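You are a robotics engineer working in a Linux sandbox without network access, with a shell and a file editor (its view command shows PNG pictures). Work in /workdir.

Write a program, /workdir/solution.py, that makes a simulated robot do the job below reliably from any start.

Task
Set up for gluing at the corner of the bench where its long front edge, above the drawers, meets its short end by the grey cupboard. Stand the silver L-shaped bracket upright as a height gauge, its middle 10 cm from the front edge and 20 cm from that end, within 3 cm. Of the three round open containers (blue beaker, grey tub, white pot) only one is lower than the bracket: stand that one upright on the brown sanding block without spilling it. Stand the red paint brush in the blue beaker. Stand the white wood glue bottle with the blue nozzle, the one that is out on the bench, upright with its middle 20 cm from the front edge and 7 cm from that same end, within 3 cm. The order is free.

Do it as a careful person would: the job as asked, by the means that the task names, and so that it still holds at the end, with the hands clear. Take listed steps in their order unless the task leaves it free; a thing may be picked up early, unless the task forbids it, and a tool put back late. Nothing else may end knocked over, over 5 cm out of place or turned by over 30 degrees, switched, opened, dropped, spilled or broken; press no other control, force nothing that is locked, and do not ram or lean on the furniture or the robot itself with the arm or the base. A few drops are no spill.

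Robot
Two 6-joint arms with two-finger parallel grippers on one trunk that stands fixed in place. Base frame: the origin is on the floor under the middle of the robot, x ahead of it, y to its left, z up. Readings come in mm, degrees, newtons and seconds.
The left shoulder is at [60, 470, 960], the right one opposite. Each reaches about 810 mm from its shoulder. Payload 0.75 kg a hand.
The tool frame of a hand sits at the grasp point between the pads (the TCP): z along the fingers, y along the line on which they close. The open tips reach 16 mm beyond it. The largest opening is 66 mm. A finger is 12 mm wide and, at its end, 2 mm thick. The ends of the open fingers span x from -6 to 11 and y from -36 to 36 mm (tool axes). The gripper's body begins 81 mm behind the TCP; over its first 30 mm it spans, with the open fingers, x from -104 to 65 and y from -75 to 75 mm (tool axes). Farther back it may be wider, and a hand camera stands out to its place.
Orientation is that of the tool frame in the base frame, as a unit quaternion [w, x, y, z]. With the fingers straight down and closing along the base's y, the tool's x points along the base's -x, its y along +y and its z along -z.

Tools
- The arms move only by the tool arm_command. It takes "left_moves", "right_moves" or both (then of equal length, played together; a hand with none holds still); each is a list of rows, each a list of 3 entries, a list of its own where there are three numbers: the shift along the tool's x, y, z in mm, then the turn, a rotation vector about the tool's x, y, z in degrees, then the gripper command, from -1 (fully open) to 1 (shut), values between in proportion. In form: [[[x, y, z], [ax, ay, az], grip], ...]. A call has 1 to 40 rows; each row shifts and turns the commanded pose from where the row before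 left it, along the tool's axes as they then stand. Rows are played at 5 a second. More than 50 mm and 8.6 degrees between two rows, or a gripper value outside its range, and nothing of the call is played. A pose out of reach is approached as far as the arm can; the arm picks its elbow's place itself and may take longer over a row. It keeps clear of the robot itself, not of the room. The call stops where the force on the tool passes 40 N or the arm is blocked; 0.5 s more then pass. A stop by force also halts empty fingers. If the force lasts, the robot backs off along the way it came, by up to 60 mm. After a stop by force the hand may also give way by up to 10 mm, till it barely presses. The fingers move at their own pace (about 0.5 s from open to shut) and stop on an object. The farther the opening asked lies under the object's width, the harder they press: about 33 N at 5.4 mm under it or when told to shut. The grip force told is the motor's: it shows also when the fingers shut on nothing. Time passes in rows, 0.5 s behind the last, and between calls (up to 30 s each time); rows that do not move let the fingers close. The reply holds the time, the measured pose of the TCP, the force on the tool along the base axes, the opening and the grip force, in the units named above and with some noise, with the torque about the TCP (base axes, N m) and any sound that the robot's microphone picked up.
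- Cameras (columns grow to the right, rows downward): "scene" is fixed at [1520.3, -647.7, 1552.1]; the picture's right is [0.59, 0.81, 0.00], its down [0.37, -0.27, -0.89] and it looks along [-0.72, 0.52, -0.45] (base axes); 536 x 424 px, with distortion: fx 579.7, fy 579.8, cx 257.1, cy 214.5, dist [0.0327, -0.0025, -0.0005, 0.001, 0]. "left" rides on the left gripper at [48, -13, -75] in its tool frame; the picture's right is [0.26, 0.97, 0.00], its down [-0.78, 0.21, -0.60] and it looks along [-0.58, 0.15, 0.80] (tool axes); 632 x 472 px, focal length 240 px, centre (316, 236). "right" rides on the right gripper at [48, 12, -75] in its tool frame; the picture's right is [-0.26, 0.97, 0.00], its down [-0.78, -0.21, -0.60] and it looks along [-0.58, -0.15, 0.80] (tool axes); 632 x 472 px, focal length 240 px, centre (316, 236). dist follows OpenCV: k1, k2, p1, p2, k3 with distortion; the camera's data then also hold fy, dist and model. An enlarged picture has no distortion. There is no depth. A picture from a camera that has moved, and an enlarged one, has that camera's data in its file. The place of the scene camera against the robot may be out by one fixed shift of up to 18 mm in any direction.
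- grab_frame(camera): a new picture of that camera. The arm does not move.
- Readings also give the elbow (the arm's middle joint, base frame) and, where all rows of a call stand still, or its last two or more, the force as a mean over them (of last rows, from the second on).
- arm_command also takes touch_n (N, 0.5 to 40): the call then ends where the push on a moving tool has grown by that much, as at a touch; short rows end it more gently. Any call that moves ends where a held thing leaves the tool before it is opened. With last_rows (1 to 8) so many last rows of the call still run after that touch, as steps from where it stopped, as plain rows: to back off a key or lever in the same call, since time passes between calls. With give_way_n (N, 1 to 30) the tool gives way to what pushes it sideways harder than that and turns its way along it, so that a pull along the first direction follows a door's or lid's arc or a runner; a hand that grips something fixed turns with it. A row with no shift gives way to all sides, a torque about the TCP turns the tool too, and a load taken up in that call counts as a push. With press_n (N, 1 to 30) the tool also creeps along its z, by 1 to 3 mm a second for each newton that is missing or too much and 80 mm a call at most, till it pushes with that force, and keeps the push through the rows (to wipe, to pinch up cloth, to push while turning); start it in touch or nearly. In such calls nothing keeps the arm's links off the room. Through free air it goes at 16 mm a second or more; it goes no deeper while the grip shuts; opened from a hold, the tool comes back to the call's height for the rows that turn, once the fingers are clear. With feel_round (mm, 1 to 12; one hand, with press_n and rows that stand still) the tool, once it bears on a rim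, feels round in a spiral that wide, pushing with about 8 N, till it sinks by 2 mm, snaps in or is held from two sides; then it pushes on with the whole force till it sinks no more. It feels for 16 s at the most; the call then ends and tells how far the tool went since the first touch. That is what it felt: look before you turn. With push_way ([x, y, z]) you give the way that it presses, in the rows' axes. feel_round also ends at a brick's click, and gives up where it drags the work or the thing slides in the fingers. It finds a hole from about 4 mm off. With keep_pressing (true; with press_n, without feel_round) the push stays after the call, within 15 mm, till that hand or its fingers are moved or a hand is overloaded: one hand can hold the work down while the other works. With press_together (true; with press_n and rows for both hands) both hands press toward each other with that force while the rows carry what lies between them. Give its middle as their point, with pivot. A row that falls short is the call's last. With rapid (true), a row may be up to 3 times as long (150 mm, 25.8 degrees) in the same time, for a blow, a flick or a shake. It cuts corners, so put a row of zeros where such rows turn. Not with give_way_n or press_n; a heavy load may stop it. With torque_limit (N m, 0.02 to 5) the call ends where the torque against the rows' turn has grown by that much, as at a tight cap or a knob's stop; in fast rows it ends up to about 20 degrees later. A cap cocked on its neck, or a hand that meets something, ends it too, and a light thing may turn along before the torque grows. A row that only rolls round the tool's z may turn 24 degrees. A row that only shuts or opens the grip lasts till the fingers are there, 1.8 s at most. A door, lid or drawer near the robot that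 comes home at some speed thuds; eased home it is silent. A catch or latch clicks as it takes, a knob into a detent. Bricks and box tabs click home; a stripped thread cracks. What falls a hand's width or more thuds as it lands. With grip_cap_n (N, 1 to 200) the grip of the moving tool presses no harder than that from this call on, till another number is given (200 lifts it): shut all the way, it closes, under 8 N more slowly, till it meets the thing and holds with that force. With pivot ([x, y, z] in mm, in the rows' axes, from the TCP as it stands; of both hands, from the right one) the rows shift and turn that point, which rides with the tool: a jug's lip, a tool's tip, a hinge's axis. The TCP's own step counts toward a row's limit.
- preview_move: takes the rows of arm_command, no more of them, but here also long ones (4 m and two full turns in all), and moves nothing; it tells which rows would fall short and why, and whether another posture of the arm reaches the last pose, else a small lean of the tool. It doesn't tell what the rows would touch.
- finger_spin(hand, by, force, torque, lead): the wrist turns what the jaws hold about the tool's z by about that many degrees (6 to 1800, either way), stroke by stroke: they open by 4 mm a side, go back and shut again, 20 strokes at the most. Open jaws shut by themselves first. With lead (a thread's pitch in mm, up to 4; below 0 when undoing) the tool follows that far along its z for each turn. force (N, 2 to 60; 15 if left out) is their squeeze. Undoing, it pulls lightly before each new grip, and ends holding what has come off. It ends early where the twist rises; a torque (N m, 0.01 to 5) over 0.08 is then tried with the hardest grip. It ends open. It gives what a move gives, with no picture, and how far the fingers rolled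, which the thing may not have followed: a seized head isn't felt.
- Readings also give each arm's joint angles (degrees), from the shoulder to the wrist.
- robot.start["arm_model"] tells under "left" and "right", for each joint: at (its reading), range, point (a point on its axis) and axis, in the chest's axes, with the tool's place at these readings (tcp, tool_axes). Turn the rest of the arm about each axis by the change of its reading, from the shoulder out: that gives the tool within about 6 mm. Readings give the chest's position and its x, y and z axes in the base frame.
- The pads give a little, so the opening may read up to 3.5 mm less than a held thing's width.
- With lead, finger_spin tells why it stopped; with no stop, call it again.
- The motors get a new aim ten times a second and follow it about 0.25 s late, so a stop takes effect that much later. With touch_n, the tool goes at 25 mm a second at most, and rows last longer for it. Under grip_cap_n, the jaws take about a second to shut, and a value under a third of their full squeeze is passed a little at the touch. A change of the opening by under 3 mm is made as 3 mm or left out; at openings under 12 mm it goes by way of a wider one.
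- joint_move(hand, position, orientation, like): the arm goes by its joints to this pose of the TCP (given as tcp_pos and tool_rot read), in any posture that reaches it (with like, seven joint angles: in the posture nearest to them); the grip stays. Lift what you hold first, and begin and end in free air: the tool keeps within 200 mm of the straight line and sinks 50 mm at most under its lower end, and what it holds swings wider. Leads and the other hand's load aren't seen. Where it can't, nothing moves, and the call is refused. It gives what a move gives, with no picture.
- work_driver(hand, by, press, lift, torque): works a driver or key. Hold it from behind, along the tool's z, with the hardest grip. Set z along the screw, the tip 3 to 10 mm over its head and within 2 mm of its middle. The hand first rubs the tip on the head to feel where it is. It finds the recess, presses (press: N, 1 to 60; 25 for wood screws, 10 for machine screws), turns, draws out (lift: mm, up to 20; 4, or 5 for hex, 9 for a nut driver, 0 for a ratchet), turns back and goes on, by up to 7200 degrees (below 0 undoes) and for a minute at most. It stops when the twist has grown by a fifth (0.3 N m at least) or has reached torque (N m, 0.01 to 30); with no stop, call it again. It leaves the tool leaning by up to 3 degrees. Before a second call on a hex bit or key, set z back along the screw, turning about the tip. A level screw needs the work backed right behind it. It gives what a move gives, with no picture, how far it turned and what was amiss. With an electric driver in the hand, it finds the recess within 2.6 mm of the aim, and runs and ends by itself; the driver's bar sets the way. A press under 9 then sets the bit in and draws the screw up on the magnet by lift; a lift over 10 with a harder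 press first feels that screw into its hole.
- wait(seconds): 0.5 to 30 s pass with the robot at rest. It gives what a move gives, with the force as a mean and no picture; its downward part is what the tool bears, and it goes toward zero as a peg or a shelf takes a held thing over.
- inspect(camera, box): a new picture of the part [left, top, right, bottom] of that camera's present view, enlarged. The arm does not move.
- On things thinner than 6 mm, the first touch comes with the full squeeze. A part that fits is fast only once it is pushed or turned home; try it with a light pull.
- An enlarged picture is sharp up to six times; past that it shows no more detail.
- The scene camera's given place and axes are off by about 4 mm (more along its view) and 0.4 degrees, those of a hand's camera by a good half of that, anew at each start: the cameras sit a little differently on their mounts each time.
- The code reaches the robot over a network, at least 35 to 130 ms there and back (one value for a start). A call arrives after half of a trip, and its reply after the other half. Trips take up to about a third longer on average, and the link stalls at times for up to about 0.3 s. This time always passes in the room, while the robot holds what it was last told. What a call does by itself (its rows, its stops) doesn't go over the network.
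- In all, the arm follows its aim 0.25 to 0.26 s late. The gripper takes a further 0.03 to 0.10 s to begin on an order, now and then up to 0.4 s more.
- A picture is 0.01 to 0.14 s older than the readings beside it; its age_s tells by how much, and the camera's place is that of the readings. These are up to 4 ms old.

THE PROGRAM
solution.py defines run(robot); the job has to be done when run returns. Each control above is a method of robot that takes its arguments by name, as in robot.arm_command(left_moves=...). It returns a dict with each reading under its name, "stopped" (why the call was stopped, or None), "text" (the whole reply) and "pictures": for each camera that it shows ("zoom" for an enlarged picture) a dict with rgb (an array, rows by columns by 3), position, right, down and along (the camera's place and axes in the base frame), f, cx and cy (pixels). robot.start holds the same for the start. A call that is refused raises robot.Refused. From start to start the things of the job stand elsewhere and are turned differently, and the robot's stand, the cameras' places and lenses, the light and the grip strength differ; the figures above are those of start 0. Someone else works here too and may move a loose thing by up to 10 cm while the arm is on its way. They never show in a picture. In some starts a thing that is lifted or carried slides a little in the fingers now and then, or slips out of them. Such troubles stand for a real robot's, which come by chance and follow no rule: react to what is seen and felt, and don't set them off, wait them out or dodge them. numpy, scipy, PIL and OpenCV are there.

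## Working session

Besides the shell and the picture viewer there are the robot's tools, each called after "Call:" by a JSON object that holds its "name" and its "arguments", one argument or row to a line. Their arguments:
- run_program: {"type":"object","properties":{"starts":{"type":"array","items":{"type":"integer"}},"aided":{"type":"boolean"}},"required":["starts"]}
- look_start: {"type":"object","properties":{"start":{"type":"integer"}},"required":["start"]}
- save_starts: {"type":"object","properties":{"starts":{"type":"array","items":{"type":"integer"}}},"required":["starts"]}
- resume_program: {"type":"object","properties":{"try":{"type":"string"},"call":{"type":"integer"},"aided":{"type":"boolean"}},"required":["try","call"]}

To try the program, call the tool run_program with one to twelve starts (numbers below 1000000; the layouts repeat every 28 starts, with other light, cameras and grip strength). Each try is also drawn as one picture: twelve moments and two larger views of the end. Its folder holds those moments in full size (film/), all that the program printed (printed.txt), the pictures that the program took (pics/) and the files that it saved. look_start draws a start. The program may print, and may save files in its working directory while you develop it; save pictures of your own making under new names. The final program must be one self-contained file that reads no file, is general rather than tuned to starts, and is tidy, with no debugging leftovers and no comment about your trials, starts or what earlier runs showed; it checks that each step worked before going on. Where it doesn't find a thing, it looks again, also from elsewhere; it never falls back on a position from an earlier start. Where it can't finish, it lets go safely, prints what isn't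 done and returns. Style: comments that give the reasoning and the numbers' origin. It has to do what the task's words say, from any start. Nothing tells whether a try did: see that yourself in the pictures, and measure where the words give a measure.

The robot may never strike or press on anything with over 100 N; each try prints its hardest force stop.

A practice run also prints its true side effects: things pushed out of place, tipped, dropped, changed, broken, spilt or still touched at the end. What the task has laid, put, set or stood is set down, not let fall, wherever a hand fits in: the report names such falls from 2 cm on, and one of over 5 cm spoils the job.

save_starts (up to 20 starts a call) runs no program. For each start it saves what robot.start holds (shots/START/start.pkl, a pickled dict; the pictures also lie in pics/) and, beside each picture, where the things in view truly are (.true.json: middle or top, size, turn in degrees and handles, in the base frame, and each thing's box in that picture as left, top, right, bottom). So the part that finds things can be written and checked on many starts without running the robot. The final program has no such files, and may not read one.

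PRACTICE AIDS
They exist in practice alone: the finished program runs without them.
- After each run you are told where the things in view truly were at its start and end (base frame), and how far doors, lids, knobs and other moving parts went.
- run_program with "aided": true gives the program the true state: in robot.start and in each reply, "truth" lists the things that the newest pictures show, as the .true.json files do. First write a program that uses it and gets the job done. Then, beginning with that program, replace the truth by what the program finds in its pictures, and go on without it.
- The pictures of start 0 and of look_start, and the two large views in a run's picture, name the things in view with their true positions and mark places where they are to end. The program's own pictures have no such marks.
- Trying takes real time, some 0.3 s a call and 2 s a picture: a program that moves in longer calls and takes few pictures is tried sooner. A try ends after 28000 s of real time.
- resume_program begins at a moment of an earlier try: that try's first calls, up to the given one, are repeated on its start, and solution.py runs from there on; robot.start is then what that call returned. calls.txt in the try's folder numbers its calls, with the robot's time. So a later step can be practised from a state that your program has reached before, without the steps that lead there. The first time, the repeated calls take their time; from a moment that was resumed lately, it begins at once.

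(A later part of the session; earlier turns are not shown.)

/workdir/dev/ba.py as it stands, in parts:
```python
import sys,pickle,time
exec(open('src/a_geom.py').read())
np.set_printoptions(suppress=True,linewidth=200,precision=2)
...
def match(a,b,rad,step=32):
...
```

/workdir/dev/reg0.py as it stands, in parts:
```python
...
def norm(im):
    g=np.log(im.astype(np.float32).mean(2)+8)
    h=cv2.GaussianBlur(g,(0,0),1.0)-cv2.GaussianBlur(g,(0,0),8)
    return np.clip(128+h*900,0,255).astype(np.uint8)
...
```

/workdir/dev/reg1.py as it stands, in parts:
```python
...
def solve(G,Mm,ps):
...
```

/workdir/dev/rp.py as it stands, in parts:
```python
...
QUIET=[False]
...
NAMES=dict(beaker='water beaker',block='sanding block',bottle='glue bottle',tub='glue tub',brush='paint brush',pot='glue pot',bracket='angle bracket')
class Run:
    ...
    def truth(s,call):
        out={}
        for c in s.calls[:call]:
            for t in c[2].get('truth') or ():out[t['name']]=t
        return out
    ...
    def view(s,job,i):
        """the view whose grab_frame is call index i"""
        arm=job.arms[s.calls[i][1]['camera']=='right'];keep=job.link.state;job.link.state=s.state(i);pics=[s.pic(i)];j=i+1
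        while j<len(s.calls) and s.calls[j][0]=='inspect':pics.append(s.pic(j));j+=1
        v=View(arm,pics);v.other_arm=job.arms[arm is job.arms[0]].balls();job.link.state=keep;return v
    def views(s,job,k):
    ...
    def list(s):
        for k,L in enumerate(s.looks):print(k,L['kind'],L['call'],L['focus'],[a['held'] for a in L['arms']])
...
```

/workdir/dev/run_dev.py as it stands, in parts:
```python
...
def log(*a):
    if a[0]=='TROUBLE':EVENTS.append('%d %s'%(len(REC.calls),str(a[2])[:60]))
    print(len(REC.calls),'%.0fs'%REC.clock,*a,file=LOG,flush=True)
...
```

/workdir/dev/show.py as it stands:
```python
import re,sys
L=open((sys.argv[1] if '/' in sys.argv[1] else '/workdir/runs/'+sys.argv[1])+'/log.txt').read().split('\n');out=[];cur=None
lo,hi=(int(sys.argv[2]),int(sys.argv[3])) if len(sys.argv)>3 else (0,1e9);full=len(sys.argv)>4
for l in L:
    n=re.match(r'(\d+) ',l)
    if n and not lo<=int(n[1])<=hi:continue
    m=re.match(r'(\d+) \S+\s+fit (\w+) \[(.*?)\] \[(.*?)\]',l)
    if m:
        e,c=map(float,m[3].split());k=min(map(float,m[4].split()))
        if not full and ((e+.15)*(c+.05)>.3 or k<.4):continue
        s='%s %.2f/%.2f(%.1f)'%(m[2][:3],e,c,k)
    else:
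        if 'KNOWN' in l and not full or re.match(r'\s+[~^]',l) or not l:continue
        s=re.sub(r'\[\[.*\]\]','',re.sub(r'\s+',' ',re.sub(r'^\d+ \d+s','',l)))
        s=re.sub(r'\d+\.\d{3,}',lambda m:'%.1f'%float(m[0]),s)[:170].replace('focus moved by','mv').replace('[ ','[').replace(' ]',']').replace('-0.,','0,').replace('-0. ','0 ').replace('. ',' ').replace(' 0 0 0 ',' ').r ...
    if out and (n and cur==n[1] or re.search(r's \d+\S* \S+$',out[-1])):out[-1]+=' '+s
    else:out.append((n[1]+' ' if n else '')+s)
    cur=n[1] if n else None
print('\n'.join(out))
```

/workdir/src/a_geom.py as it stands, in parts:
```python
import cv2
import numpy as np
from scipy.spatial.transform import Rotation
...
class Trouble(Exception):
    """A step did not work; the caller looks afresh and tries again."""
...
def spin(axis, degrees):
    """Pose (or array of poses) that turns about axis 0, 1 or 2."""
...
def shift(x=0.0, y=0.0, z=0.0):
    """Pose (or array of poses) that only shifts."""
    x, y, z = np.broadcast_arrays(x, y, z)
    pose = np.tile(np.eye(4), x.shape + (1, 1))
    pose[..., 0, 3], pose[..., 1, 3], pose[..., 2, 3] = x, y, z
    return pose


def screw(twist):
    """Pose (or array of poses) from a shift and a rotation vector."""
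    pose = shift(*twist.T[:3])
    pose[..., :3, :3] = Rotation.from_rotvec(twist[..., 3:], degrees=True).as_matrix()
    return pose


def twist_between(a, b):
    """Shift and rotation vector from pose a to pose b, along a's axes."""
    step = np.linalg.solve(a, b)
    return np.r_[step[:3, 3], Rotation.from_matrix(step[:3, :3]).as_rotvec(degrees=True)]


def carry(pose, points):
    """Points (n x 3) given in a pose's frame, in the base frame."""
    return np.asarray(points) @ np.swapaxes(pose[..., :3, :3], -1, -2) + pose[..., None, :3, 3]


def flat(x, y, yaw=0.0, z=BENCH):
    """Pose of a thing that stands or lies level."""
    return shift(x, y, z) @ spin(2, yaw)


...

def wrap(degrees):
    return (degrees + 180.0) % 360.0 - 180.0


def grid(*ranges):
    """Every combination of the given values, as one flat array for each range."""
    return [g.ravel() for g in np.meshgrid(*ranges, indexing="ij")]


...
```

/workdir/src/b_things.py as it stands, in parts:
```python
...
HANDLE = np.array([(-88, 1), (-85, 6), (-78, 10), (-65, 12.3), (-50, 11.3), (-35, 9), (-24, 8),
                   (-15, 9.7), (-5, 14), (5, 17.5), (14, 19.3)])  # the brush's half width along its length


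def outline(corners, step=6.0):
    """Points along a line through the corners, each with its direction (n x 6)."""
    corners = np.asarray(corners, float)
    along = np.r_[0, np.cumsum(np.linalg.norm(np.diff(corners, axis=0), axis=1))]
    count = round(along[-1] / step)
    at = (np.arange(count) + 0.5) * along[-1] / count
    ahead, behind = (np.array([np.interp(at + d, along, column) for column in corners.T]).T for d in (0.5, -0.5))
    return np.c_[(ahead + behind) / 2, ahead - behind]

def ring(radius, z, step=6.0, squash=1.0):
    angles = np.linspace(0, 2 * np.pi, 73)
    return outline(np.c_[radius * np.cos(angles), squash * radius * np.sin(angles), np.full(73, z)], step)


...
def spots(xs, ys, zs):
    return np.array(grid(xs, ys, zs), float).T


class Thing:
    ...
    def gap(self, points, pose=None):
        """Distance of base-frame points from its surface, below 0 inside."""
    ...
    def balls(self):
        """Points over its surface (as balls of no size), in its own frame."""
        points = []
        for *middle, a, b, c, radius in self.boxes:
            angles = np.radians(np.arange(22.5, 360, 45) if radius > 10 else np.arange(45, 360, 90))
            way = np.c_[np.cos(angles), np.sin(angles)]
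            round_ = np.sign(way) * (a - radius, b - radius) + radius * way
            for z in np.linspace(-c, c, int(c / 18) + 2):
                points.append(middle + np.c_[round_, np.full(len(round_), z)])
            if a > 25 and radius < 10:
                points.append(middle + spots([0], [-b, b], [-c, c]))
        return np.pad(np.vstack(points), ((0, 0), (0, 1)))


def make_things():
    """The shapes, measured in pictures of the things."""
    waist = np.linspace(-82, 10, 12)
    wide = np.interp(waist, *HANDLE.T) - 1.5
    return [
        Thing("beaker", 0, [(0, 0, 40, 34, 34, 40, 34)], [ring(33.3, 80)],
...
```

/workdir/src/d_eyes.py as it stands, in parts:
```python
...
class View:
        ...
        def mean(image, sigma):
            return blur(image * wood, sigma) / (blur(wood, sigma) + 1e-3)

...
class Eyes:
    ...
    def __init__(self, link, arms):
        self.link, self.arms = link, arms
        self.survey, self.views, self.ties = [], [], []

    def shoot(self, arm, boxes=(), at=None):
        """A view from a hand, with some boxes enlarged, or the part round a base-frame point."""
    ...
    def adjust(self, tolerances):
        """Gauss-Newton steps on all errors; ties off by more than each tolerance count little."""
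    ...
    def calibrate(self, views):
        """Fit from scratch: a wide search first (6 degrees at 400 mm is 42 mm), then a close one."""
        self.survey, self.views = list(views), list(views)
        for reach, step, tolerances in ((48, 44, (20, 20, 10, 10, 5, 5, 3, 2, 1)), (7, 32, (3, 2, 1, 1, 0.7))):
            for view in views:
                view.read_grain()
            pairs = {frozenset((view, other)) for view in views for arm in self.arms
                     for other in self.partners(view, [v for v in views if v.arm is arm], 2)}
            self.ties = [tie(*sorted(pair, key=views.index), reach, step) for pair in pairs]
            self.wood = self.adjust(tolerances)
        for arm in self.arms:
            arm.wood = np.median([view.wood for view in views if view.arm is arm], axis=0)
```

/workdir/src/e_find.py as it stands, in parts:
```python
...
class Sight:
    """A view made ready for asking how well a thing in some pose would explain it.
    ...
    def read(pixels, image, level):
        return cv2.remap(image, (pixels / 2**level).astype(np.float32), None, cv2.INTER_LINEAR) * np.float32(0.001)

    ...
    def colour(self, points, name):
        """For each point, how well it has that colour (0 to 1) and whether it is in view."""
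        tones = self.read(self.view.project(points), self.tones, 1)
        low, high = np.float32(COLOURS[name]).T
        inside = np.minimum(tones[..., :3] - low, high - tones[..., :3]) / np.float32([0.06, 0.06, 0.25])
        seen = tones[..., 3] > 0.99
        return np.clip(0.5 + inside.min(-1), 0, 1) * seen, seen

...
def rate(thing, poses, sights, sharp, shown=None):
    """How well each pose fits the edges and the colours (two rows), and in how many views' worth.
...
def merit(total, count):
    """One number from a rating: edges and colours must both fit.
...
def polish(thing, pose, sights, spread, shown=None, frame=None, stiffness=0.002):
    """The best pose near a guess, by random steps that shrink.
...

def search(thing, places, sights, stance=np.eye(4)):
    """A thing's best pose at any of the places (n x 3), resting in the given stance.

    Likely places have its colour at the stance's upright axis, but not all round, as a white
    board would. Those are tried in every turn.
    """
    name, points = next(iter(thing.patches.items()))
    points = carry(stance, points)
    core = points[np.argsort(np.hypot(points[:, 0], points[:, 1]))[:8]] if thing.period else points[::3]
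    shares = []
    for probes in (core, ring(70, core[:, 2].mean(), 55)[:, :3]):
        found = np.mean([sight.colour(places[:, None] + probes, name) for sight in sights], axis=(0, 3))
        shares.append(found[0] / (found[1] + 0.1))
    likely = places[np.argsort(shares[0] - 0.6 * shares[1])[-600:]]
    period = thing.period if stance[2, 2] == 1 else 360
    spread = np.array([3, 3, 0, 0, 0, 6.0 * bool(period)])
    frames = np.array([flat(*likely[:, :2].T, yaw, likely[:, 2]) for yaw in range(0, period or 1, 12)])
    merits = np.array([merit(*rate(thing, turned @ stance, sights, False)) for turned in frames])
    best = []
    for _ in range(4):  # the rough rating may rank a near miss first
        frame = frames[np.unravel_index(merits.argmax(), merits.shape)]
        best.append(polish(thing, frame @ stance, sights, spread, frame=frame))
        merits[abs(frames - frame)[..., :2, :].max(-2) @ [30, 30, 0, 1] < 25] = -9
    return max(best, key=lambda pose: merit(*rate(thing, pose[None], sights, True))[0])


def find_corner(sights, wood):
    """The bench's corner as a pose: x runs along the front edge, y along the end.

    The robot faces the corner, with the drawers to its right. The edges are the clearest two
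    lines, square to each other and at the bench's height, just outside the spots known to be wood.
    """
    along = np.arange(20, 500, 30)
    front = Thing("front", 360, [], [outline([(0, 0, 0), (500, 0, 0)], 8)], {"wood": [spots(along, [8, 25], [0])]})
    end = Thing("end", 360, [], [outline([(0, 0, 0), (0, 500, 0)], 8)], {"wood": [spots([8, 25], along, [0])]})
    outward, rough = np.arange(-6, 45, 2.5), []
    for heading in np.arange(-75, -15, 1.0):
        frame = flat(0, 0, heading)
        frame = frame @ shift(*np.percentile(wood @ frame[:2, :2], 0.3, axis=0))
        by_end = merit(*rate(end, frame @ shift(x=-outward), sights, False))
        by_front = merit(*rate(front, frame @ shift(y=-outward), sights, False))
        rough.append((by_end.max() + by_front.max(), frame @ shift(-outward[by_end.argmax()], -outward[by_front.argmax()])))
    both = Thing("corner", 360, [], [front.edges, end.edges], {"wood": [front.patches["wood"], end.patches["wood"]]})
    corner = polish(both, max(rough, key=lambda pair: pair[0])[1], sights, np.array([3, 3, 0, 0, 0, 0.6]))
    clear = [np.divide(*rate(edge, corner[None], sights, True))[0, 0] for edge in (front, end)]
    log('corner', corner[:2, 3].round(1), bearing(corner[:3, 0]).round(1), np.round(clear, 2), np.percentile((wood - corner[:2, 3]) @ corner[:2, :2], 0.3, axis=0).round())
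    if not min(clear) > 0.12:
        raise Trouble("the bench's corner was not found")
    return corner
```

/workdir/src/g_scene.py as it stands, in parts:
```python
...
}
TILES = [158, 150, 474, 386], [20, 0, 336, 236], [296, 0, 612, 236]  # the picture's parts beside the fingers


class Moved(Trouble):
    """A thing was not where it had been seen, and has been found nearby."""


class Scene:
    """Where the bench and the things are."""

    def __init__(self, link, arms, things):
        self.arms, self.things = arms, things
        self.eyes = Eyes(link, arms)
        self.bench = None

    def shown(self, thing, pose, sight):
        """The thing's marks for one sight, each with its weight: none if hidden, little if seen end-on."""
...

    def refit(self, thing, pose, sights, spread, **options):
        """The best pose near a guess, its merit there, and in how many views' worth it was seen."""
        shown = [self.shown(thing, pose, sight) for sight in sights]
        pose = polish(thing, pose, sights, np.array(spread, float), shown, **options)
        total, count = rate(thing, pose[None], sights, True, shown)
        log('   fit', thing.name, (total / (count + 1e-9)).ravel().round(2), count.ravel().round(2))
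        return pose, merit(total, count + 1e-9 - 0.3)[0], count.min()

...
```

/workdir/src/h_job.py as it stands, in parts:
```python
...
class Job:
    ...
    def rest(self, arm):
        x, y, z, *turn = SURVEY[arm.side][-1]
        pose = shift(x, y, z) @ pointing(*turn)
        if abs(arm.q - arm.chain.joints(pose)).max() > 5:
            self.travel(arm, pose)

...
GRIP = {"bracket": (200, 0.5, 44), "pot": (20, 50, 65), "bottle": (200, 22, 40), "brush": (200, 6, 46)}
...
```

View /workdir/o.png

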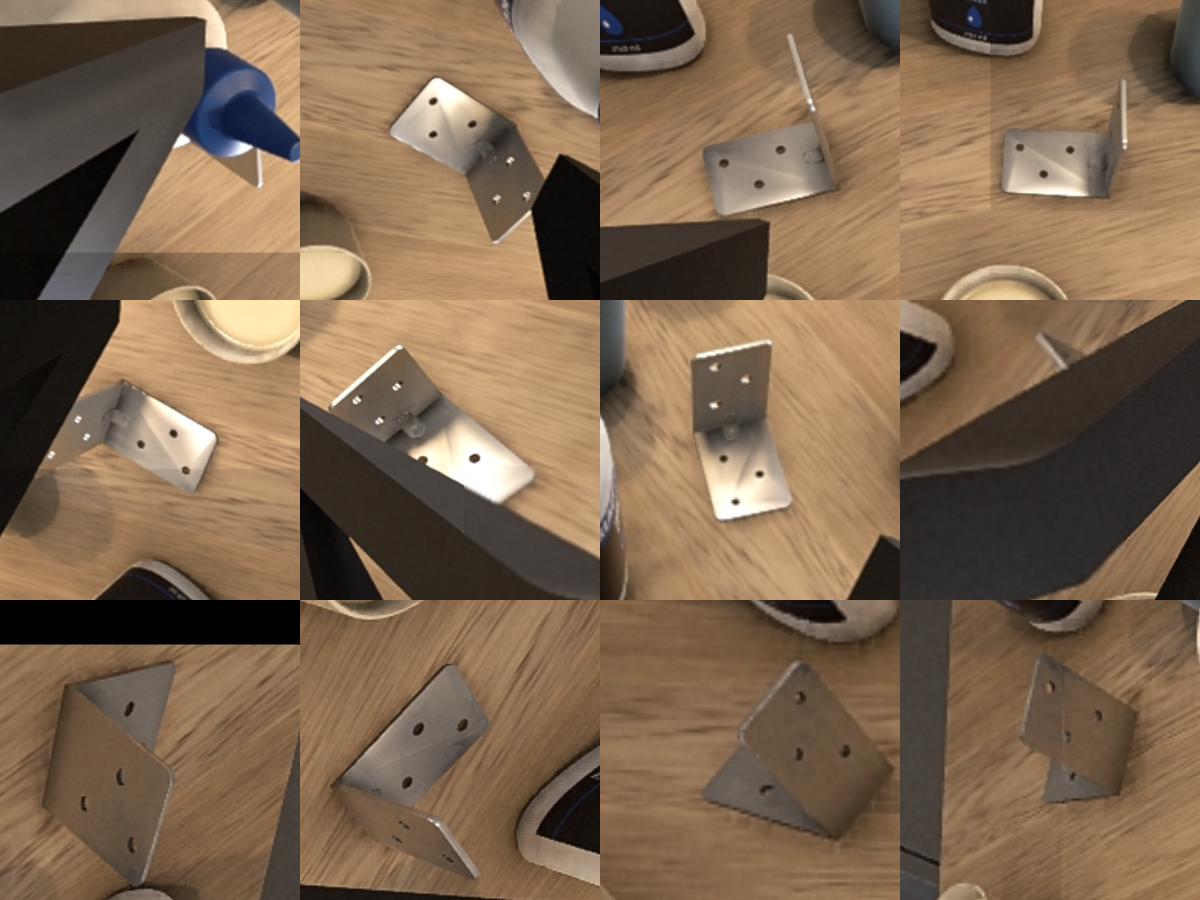

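View /workdir/start0/pics/000_scene.png

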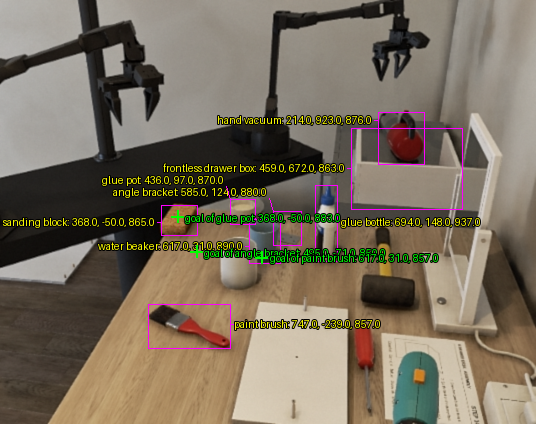

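```bash
cd /workdir && cat > dev/stat.py <<'E'
import re,sys,glob,numpy as np,collections
D=collections.defaultdict(list)
for p in sys.argv[1:]:
  for f in glob.glob('/workdir/runs/'+p+'*/log.txt'):
    for l in open(f):
        m=re.match(r'(\d+) \S+\s+fit (\w+) \[(.*?)\] \[(.*?)\]',l)
        if m:
            e,c=map(float,m[3].split());k=min(map(float,m[4].split()))
            if k>=.4:D[m[2],k>2.5].append((e,c,(e+.15)*(c+.05)))
np.set_printoptions(precision=2,suppress=True,linewidth=200)
for k in sorted(D):
    a=np.array(D[k]);print(k,len(a),*[np.percentile(a[:,i],[0,2,10,50]) for i in range(3)])
E
mv dev/stat.py dev/fitstat.py; python3 dev/fitstat.py 014_start0 014_start2 014_start4 014_start8 012; python3 dev/show.py 014_start3 | tail -42 | cut -c1-230
```

```text
('beaker', False) 160 [0.55 0.57 0.64 0.76] [0.7  0.72 0.79 0.94] [0.55 0.68 0.74 0.85]
('beaker', True) 5 [0.7  0.71 0.73 0.78] [0.76 0.77 0.79 0.85] [0.69 0.7  0.74 0.84]
('block', False) 112 [0.33 0.43 0.48 0.64] [0.66 0.67 0.74 0.87] [0.41 0.44 0.51 0.72]
('block', True) 5 [0.55 0.55 0.56 0.57] [0.83 0.83 0.83 0.84] [0.63 0.63 0.64 0.64]
('bottle', False) 133 [0.34 0.4  0.44 0.65] [0.53 0.62 0.75 0.84] [0.28 0.44 0.53 0.69]
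('bottle', True) 5 [0.58 0.58 0.58 0.64] [0.8  0.8  0.8  0.82] [0.63 0.63 0.63 0.7 ]
('bracket', False) 158 [-0.02  0.3   0.38  0.52] [0.3  0.42 0.49 0.87] [0.05 0.22 0.33 0.59]
('bracket', True) 5 [0.5 0.5 0.5 0.6] [0.68 0.69 0.74 0.82] [0.48 0.49 0.52 0.65]
('brush', False) 135 [0.5  0.51 0.64 0.8 ] [0.43 0.59 0.75 0.97] [0.41 0.49 0.65 0.96]
('brush', True) 5 [0.77 0.77 0.77 0.82] [0.89 0.89 0.89 0.93] [0.91 0.91 0.91 0.91]
('pot', False) 107 [0.39 0.46 0.6  0.72] [0.33 0.52 0.74 0.93] [0.31 0.36 0.63 0.86]
('pot', True) 5 [0.72 0.72 0.72 0.74] [0.87 0.88 0.9  0.95] [0.82 0.82 0.84 0.89]
('tub', False) 155 [0.53 0.58 0.67 0.83] [0.76 0.78 0.83 0.92] [0.6  0.66 0.73 0.96]
('tub', True) 5 [0.76 0.76 0.76 0.77] [0.86 0.86 0.87 0.89] [0.84 0.84 0.84 0.86]
101 mv [0 -0.9 0.9] STEP pot grip pot left 0.05 66.0 [23 33 92 63 37 -93.]  at 2 side 0 pitch 14
104 s 70.0 0.5 mv [2 -1.7 0.]
110 s 28 0.8 mv [0.1 -1 0.]
115 s 0 1.1 mv [-0.8 -0.6 0.]
120 closed 59.3 17.2 [0.2 1 -0.5 0.1 -0.3 0.3]
126 in hand [-0.1 -0.8 0.7 -0.3 -0.5 -0.] gap -19.3 place pot 0.01
131 in hand [2 -0.1 -6.9 -2.3 -0.4 -0.] gap -11.9 TROUBLE Moved the pot has slid in the fingers STEP pot place pot 0.0
136 in hand [-2 -0.1 -1.7 -3.2 -0.9 -0.] gap -9.8 mv [-1.1 2.7 0.3]
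139 s 12 2.6 down [2 0.5 0.3] [-3.1, 3.1, 8.0]
146 mv [-1.6 1.6 0.] STEP brush
147 draw 1.82 [-100 20 0.] [18 44 67 0 27 0.]
155 mv [0.1 -2.5 1.1] bra 0.50/0.31(0.8)
156 down [1.6 1.4 0.9] [7.1, 3.0, 9.0]
157 down [-95 16.4 1.3] [16.2, 7.9, 3.5]
163 mv [3.8 0.6 -0.8] bra 0.51/0.29(0.8) grip brush right 4.5 34.0 [18 49 55 31 71 -95.]  at -24 side 5 pitch -30
165 s 70.0 1.7 mv [-1.4 1.8 -0.4] bra 0.53/0.31(0.8)
171 s 28 1.9 mv [-0.1 -0.4 -0.] bra 0.52/0.33(0.8)
176 s 0 2.3 mv [0 0 -0.2] bra 0.51/0.30(0.8)
182 closed 18.6 32.9 [-1.9 -2.9 0 0.8 -0.7 -0.3]
188 in hand [0 0.6 -0.5 -0.7 -1.4 -0.6] gap 6.4 bra 0.48/0.32(0.8) handover 1.01 [210 70 90.] [29 35 81 67 66 133.]
189 STOP stopped in row ([-7.7, -2.5, -2.0], [21, 44, 60, 32, 68, -50]) TROUBLE Trouble right arm stopped: stopped in row 17 (right hand): the held thing left the tool; the commanded pose is now the measured one
255 bru 0.13/0.15(2.2) STEP brush grip brush right 3.83 34.0 [24 45 60 18 65 -61.]  at -24 side 0 pitch -20
258 s 70.0 4.5 bru 0.22/0.37(0.8) bru 0.23/0.39(0.8) TROUBLE Trouble the brush is no longer seen in its place
327 STEP bottle grip bottle left 0.02 54 [15 36 75 83 40 -98.]  at -8 side 0 pitch -68
330 s 70.0 3.2 mv [-2 -1.1 -1.1]
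336 s 28 2.1 mv [-0.1 0.2 0.1]
342 s 0 1.5 mv [0.5 -0.5 1.9]
347 closed 28.9 32.5 [-0.6 0.6 1 -0.2 -0.2 -0.1]
353 in hand [6.3 -1.7 -0.4 -0.9 -1.8 2.1] gap -6.1 place bottle 0.02
358 in hand [-2.7 -1.6 -3.2 -0.4 0.7 -1.3] gap -3.0 bru 0.25/0.45(0.4)
359 s 12 2.6 down [-0.3 -0.2 2.8] [4.0, 0.1, 6.4]
366 mv [-2.1 0.7 -1.2] STEP brush
367 grip brush right 3.88 34.0 [24 44 61 18 64 -60.]  at -24 side 0 pitch -20
371 s 70.0 4.9 bru 0.23/0.31(0.8) bru 0.26/0.36(0.8) TROUBLE Trouble the brush is no longer seen in its place
440 STEP brush grip brush right 3.88 34.0 [24 45 60 18 64 -61.]  at -24 side 0 pitch -20
442 s 70.0 0.8 bru 0.24/0.35(0.8) bru 0.30/0.22(0.5) TROUBLE Trouble the brush is no longer seen in its place
515 bru 0.31/0.38(0.5) mv [-1 0.2 0.9]
519 bru 0.29/0.39(0.5) bru 0.44/0.35(0.5) mv [-0.5 -0.4 0.] TROUBLE Moved the brush has moved
523 bru 0.41/0.37(0.5) mv [2.1 0.7 1.2]
527 bru 0.36/0.41(0.5) mv [0.1 0.1 0.]
531 bru 0.45/0.33(0.5) mv [-0.1 -0.1 -0.7]
535 mv [0.9 0.5 -2.4] bru 0.40/0.36(0.5)
```

```bash
cd /workdir && mkdir -p old && cp -r src old/src_v2 && python3 - <<'E'
import re
def sub(path, old, new, count=1):
    s=open(path).read()
    assert s.count(old)>=1,(path,old[:60])
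    assert count!=1 or s.count(old)==1,(path,old[:60],s.count(old))
    open(path,'w').write(s.replace(old,new))
def between(path,a,b,new):
    s=open(path).read();i=s.index(a);j=s.index(b,i) if b else len(s)
    open(path,'w').write(s[:i]+new+s[j:])

# ---- stances
sub('src/b_things.py','''        return np.pad(np.vstack(points), ((0, 0), (0, 1)))
''','''        return np.pad(np.vstack(points), ((0, 0), (0, 1)))

    def stance(self, roll, pitch, height=0.0):
        """Its pose when so turned, with its first colour over the origin and its lowest point at that height."""
        turned = spin(1, pitch) @ spin(0, roll)
        x, y, _ = carry(turned, next(iter(self.patches.values()))).mean(0)
        return shift(-x, -y, height - carry(turned, self.balls()[:, :3])[:, 2].min()) @ turned
''')
sub('src/b_things.py','''(-15, 9.7), (-5, 14), (5, 17.5), (14, 19.3)])  # the brush's half width along its length
''','''(-15, 9.7), (-5, 14), (5, 17.5), (14, 19.3)])  # the brush's half width along its length

# How else a thing may come to rest after a fall: roll, pitch and height. The brush may stand on
# its edge, lie on the 30 mm block or across an 80 mm rim, or lean on something at any slope.
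FALLEN = {
    "bracket": [(90, 0), (0, 135)],
    "bottle": [(90, 0), (0, 90)],
    "brush": [(90, 0), (0, 1, 15), (0, 1, 30), (0, 1, 80)] + [
        (roll, way * pitch) for pitch in (12, 25, 40, 58, 76) for way in (1, -1) for roll in (0, 90)],
}
''')
between('src/e_find.py','def search(','def find_corner','''def search(thing, places, sights, stance):
    """A few poses that may be a thing's, at any of the places (n x 3) and in the given stance.

    Likely spots have its colour, but not all round, as a white board would. Ten separate
    spots are tried in every turn, so that one false lure cannot crowd out the rest.
    """
    name, points = next(iter(thing.patches.items()))
    points = carry(stance, points)
    is_round = not thing.period
    core = points[::3] if is_round else points[np.argsort(np.hypot(points[:, 0], points[:, 1]))[:8]]
    shares = []
    for probes in (core, ring(70, core[:, 2].mean(), 55)[:, :3]):
        found = np.mean([sight.colour(places[:, None] + probes, name) for sight in sights], axis=(0, 3))
        shares.append(found[0] / (found[1] + 0.1))
    lure, likely = shares[0] - 0.7 * shares[1], np.zeros(len(places), bool)
    for _ in range(10):
        distance = np.linalg.norm(places - places[lure.argmax()], axis=1)
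        likely |= distance < 21
        lure[distance < 30] = -9
    x, y, z = places[likely].T
    period = thing.period if stance[2, 2] == 1 else 360
    frames = np.array([flat(x, y, yaw, z) for yaw in range(0, period or 1, 12)])
    merits = np.array([merit(*rate(thing, turned @ stance, sights, False)) for turned in frames])
    best = []
    for _ in range(4):  # the rough rating may rank a near miss first
        frame = frames[np.unravel_index(merits.argmax(), merits.shape)]
        best.append(polish(thing, frame @ stance, sights, np.array([3, 3, 0, 0, 0, 0 if is_round else 6]), frame=frame))
        merits[abs(frames - frame)[..., :2, :].max(-2) @ [30, 30, 0, 1] < 25] = -9
    return best


''')
between('src/g_scene.py','    def refit(',None,'''    def refit(self, thing, pose, sights, spread=None, frame=None, **options):
        """The best pose near a guess, with its merit and in how many views' worth it was seen.

        Unless told otherwise, a thing that rests level stays level, and one that leans is free.
        """
        if spread is None and is_level(pose):
            spread, frame = (3, 3, 0, 0, 0, 2 * bool(thing.period)), shift(*pose[:3, 3])
        elif spread is None:
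            spread = 4, 4, 4, 20, 8, 8
        shown = [self.shown(thing, pose, sight) for sight in sights]
        pose = polish(thing, pose, sights, np.array(spread, float), shown, frame, **options)
        total, count = rate(thing, pose[None], sights, True, shown)
        log('   fit', thing.name, (total / (count + 1e-9)).ravel().round(2), count.ravel().round(2))
        return Fit(pose, merit(total, count + 1e-9 - 0.3)[0], count.min())

    def seek(self, thing, sights, near=None):
        """The best fit anywhere on the bench or, if a place is given, 130 mm round it; or None."""
        places = carry(self.bench, spots(np.arange(0, 680, 5), np.arange(0, 540, 5), [0]))
        if near is not None:
            places = places[np.linalg.norm(places[:, :2] - near[:2], axis=1) < 130]
        block = self.things["block"]
        if thing.name == "pot" and block.pose is not None:
            places[block.gap(places + (0, 0, 15)) < -8, 2] += 30
        fits = [self.refit(thing, thing.pose, sights)] if thing.pose is not None else []
        for stance in [(0, 0)] + FALLEN.get(thing.name, []):
            if not len(places) or any(fit.sure and fit.merit > CLEAR for fit in fits):
                break
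            fits += [self.refit(thing, pose, sights) for pose in search(thing, places, sights, thing.stance(*stance))]
        # Few views leave much open, so a fallen thing has to fit clearly better than one that stands.
        return max((fit for fit in fits if fit.sure), default=None,
                   key=lambda fit: fit.merit * fit.seen / (fit.seen + 0.3) + 0.1 * (fit.pose[2, 2] > 0.9999))

    def find_all(self, views):
        """Find whatever is not in a hand, in views from all round."""
        sights = [Sight(view) for view in views]
        if self.bench is None:
            self.bench = find_corner(sights, self.eyes.wood)
        for thing in self.things.values():
            if all(arm.held is not thing for arm in self.arms):
                fit = self.seek(thing, sights)
                thing.pose = fit.pose if fit else None

    def look(self, focus):
        """Look with both hands, closely at one thing, and check every thing that is in sight."""
        for arm in self.arms:
            if arm.held:
                arm.held.pose = arm.pose @ arm.grip
        middle = carry(focus.pose, focus.balls()[:, :3]).mean(0)
        sights = [Sight(self.eyes.shoot(arm, at=middle)) for arm in self.arms]
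        for arm in self.arms:
            if arm.held:
                self.check_hold(arm, sights)
        moved = []
        for thing in self.things.values():
            if thing.pose is None or any(arm.held is thing for arm in self.arms):
                continue
            before, fit = thing.pose, self.refit(thing, thing.pose, sights)
            if fit.seen < GLIMPSE or fit.sure and thing is not focus:
                continue
            if not fit.sure:
                fit = self.seek(thing, sights, before[:3, 3])
            if fit:
                thing.pose = fit.pose
            elif thing is focus:
                raise Trouble(f"the {thing.name} is no longer seen in its place")
            log('   ' + ('focus moved by' if thing is focus else 'refound ' + thing.name if fit else 'DOUBT ' + thing.name), twist_between(before, thing.pose).round(1))
            if np.linalg.norm(thing.pose[:3, 3] - before[:3, 3]) > 10:
                moved.append(thing.name)
        if moved:
            raise Moved(f"the {' and the '.join(moved)} has moved")

    def check_hold(self, arm, sights):
        """Measure how a thing sits in the fingers; it may have turned or slid."""
        thing, tool = arm.held, arm.pose
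        if arm.opening < GRIP[thing.name][1]:
            raise Trouble(f"the {thing.name} has slipped out")
        pivot = shift(*(tool - thing.pose)[:3, 3]) @ thing.pose
        spread = 3, 3, 3, 7, 7, 7 * bool(thing.period)
        fit = self.refit(thing, thing.pose, sights, spread, pivot, stiffness=0.01)
        if fit.seen < 0.3:
            return
        if fit.merit < 0.4:  # it may have gone far: between the pads it can shift two ways and turn one
            x, z, turn = grid(np.arange(-24, 25, 6), np.arange(-24, 25, 6), np.arange(-96, 97, 8))
            poses = tool @ shift(x, 0, z) @ spin(1, turn) @ arm.grip
            guess = poses[merit(*rate(thing, poses, sights, False)).argmax()]
            other = self.refit(thing, guess, sights, spread, shift(*(tool - guess)[:3, 3]) @ guess, stiffness=0.01)
            if other.seen > GLIMPSE and other.merit > fit.merit + 0.15:
                fit = other
        log('   in hand', twist_between(thing.pose, fit.pose).round(1), 'gap', thing.gap(pivot[:3, 3], fit.pose))
        if fit.merit < POOR or thing.gap(tool[:3, 3] + 8 * tool[:3, 2], fit.pose) > 10:
            raise Trouble(f"the {thing.name} is not in the hand as it should be")
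        # Fits scatter by some 3 mm and 4 degrees, so a small change counts only in part.
        change = twist_between(pivot, fit.pose @ np.linalg.solve(thing.pose, pivot))
        slid = np.linalg.norm(change[:3]) > 7 or np.linalg.norm(change[3:]) > 10
        thing.pose = fit.pose if slid else pivot @ screw(0.5 * change) @ np.linalg.solve(pivot, thing.pose)
        arm.grip = np.linalg.solve(tool, thing.pose)
        if slid:
            raise Moved(f"the {thing.name} has slid in the fingers")
''')
sub('src/g_scene.py','''class Scene:
    """Where''','''class Fit(NamedTuple):
    pose: np.ndarray
    merit: float
    seen: float

    @property
    def sure(self):
        """One view of the right thing may be poor, but many views agree; so they must reach more."""
        return self.seen >= GLIMPSE and self.merit > POOR + 0.025 * (self.seen - 1)


class Scene:
    """Where''')
sub('src/g_scene.py','''  # the picture's parts beside the fingers
''','''  # the picture's parts beside the fingers

# A thing in its right pose has a merit of 0.5 to 1, down to 0.25 in an awkward view; bare wood has 0.05.
POOR, CLEAR = 0.2, 0.7
GLIMPSE = 0.4  # less than this part of a view tells nothing
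''')
sub('src/a_geom.py','''import cv2
''','''from typing import NamedTuple

import cv2
''')
sub('src/a_geom.py','''def wrap(degrees):''','''def is_level(pose):
    """Whether one of the pose's axes is plumb."""
    return abs(pose[2, :3]).max() > 0.9999


def wrap(degrees):''')
sub('src/d_eyes.py','self.survey, self.views, self.ties = [], [], []','self.views, self.ties = [], []\n        self.wood = None  # spots of the bench top on which the views agree')
sub('src/d_eyes.py','self.survey, self.views = list(views), list(views)','self.views = views')
sub('src/d_eyes.py','''            self.wood = self.adjust(tolerances)
        for arm in self.arms:
            arm.wood = np.median([view.wood for view in views if view.arm is arm], axis=0)
''','''            self.wood = self.adjust(tolerances)
        for arm in self.arms:
            arm.wood = np.median([view.wood for view in views if view.arm is arm], axis=0)
        self.views, self.ties = [], []
''')
E
cat > dev/t8.py <<'E'
# replay find_all of runs:  run[:look]
exec(open('/workdir/dev/rp.py').read().split("if __name__")[0])
QUIET[0]=True;ims=[]
for a in sys.argv[1:]:
    run,_,k=a.partition(':');r=Run(run);ks=[i for i,L in enumerate(r.looks) if L['kind']=='find_all'];k=ks[int(k or 0)]
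    job=r.job(k);views=r.views(job,k);sights=[Sight(v) for v in views];sc=job.scene
    if sc.bench is None:sc.bench=next(L['bench'] for L in r.looks if L['bench'] is not None)
    tr=r.truth(r.looks[k]['call']);out=[]
    for t in job.things.values():
        if any(a.held is t for a in job.arms):continue
        t0=time.time();f=sc.seek(t,sights);t.pose=f.pose if f else None
        e=np.linalg.norm(carry(t.pose,t.balls()[:,:3]).mean(0)[:2]-tr[NAMES[t.name]]['centre'][:2]) if f and NAMES[t.name] in tr else -1
        out.append('%s %s %.0fs'%(t.name[:3],'%.2f/%.0f e%.0f%s'%(f.merit,f.seen,e,'' if f.pose[2,2]>.9999 else ' up%s'%f.pose[2,:3].round(2)) if f else None,time.time()-t0))
    print(a,' | '.join(out),flush=True)
E
export OMP_NUM_THREADS=1 OPENBLAS_NUM_THREADS=1; (python3 dev/t8.py 014_start7 014_start3:1 014_start3:2 014_start0 &  python3 dev/t8.py 014_start2 014_start3 014_start4 014_start8; wait)
```

```text
014_start7 bea 0.70/8 e5 3s | blo 0.63/7 e5 2s | bot 0.63/7 e6 10s | tub 0.84/8 e4 1s | bru 0.96/5 e7 3s | pot 0.90/6 e5 1s | bra 0.56/7 e19 11s
014_start2 bea 0.76/6 e6 3s | blo 0.58/7 e5 2s | bot 0.64/7 e8 10s | tub 0.80/8 e7 1s | bru 0.82/5 e9 3s | pot 0.76/6 e6 1s | bra 0.64/6 e13 11s
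014_start3 bea 0.76/7 e5 3s | blo 0.58/8 e3 2s | bot 0.74/7 e6 3s | tub 0.92/7 e5 1s | bru 0.85/6 e6 4s | pot 0.89/7 e4 1s | bra 0.82/6 e12 4s
014_start4 bea 0.78/7 e4 3s | blo 0.67/6 e4 2s | bot 0.66/6 e4 10s | tub 0.75/7 e5 2s | bru 0.88/7 e7 4s | pot 0.83/5 e6 1s | bra 0.52/7 e12 12s
014_start8 bea 0.78/7 e4 3s | blo 0.57/7 e5 2s | bot 0.58/7 e5 10s | tub 0.81/8 e4 2s | bru 0.82/6 e1 4s | pot 0.90/6 e5 1s | bra 0.74/7 e14 4s
014_start3:1 bea 0.88/6 e5 1s | blo 0.48/4 e3 3s | bot 0.72/7 e5 0s | tub 0.92/7 e5 0s | bru 0.67/3 e3 up[ 0.12  0.99 -0.04] 106s | pot 0.89/6 e3 0s | bra 0.48/8 e11 12s
014_start3:2 bea 0.88/6 e5 1s | blo 0.52/4 e3 3s | bot 0.72/7 e6 0s | tub 0.90/7 e5 0s | bru 0.72/3 e5 up[0.13 0.99 0.01] 37s | pot 0.90/6 e3 0s | bra 0.50/7 e11 12s
014_start0 bea 0.84/6 e3 3s | blo 0.67/8 e2 2s | bot 0.70/7 e3 3s | tub 0.90/8 e2 2s | bru 0.93/7 e4 4s | pot 0.86/7 e3 1s | bra 0.46/6 e16 12s
```

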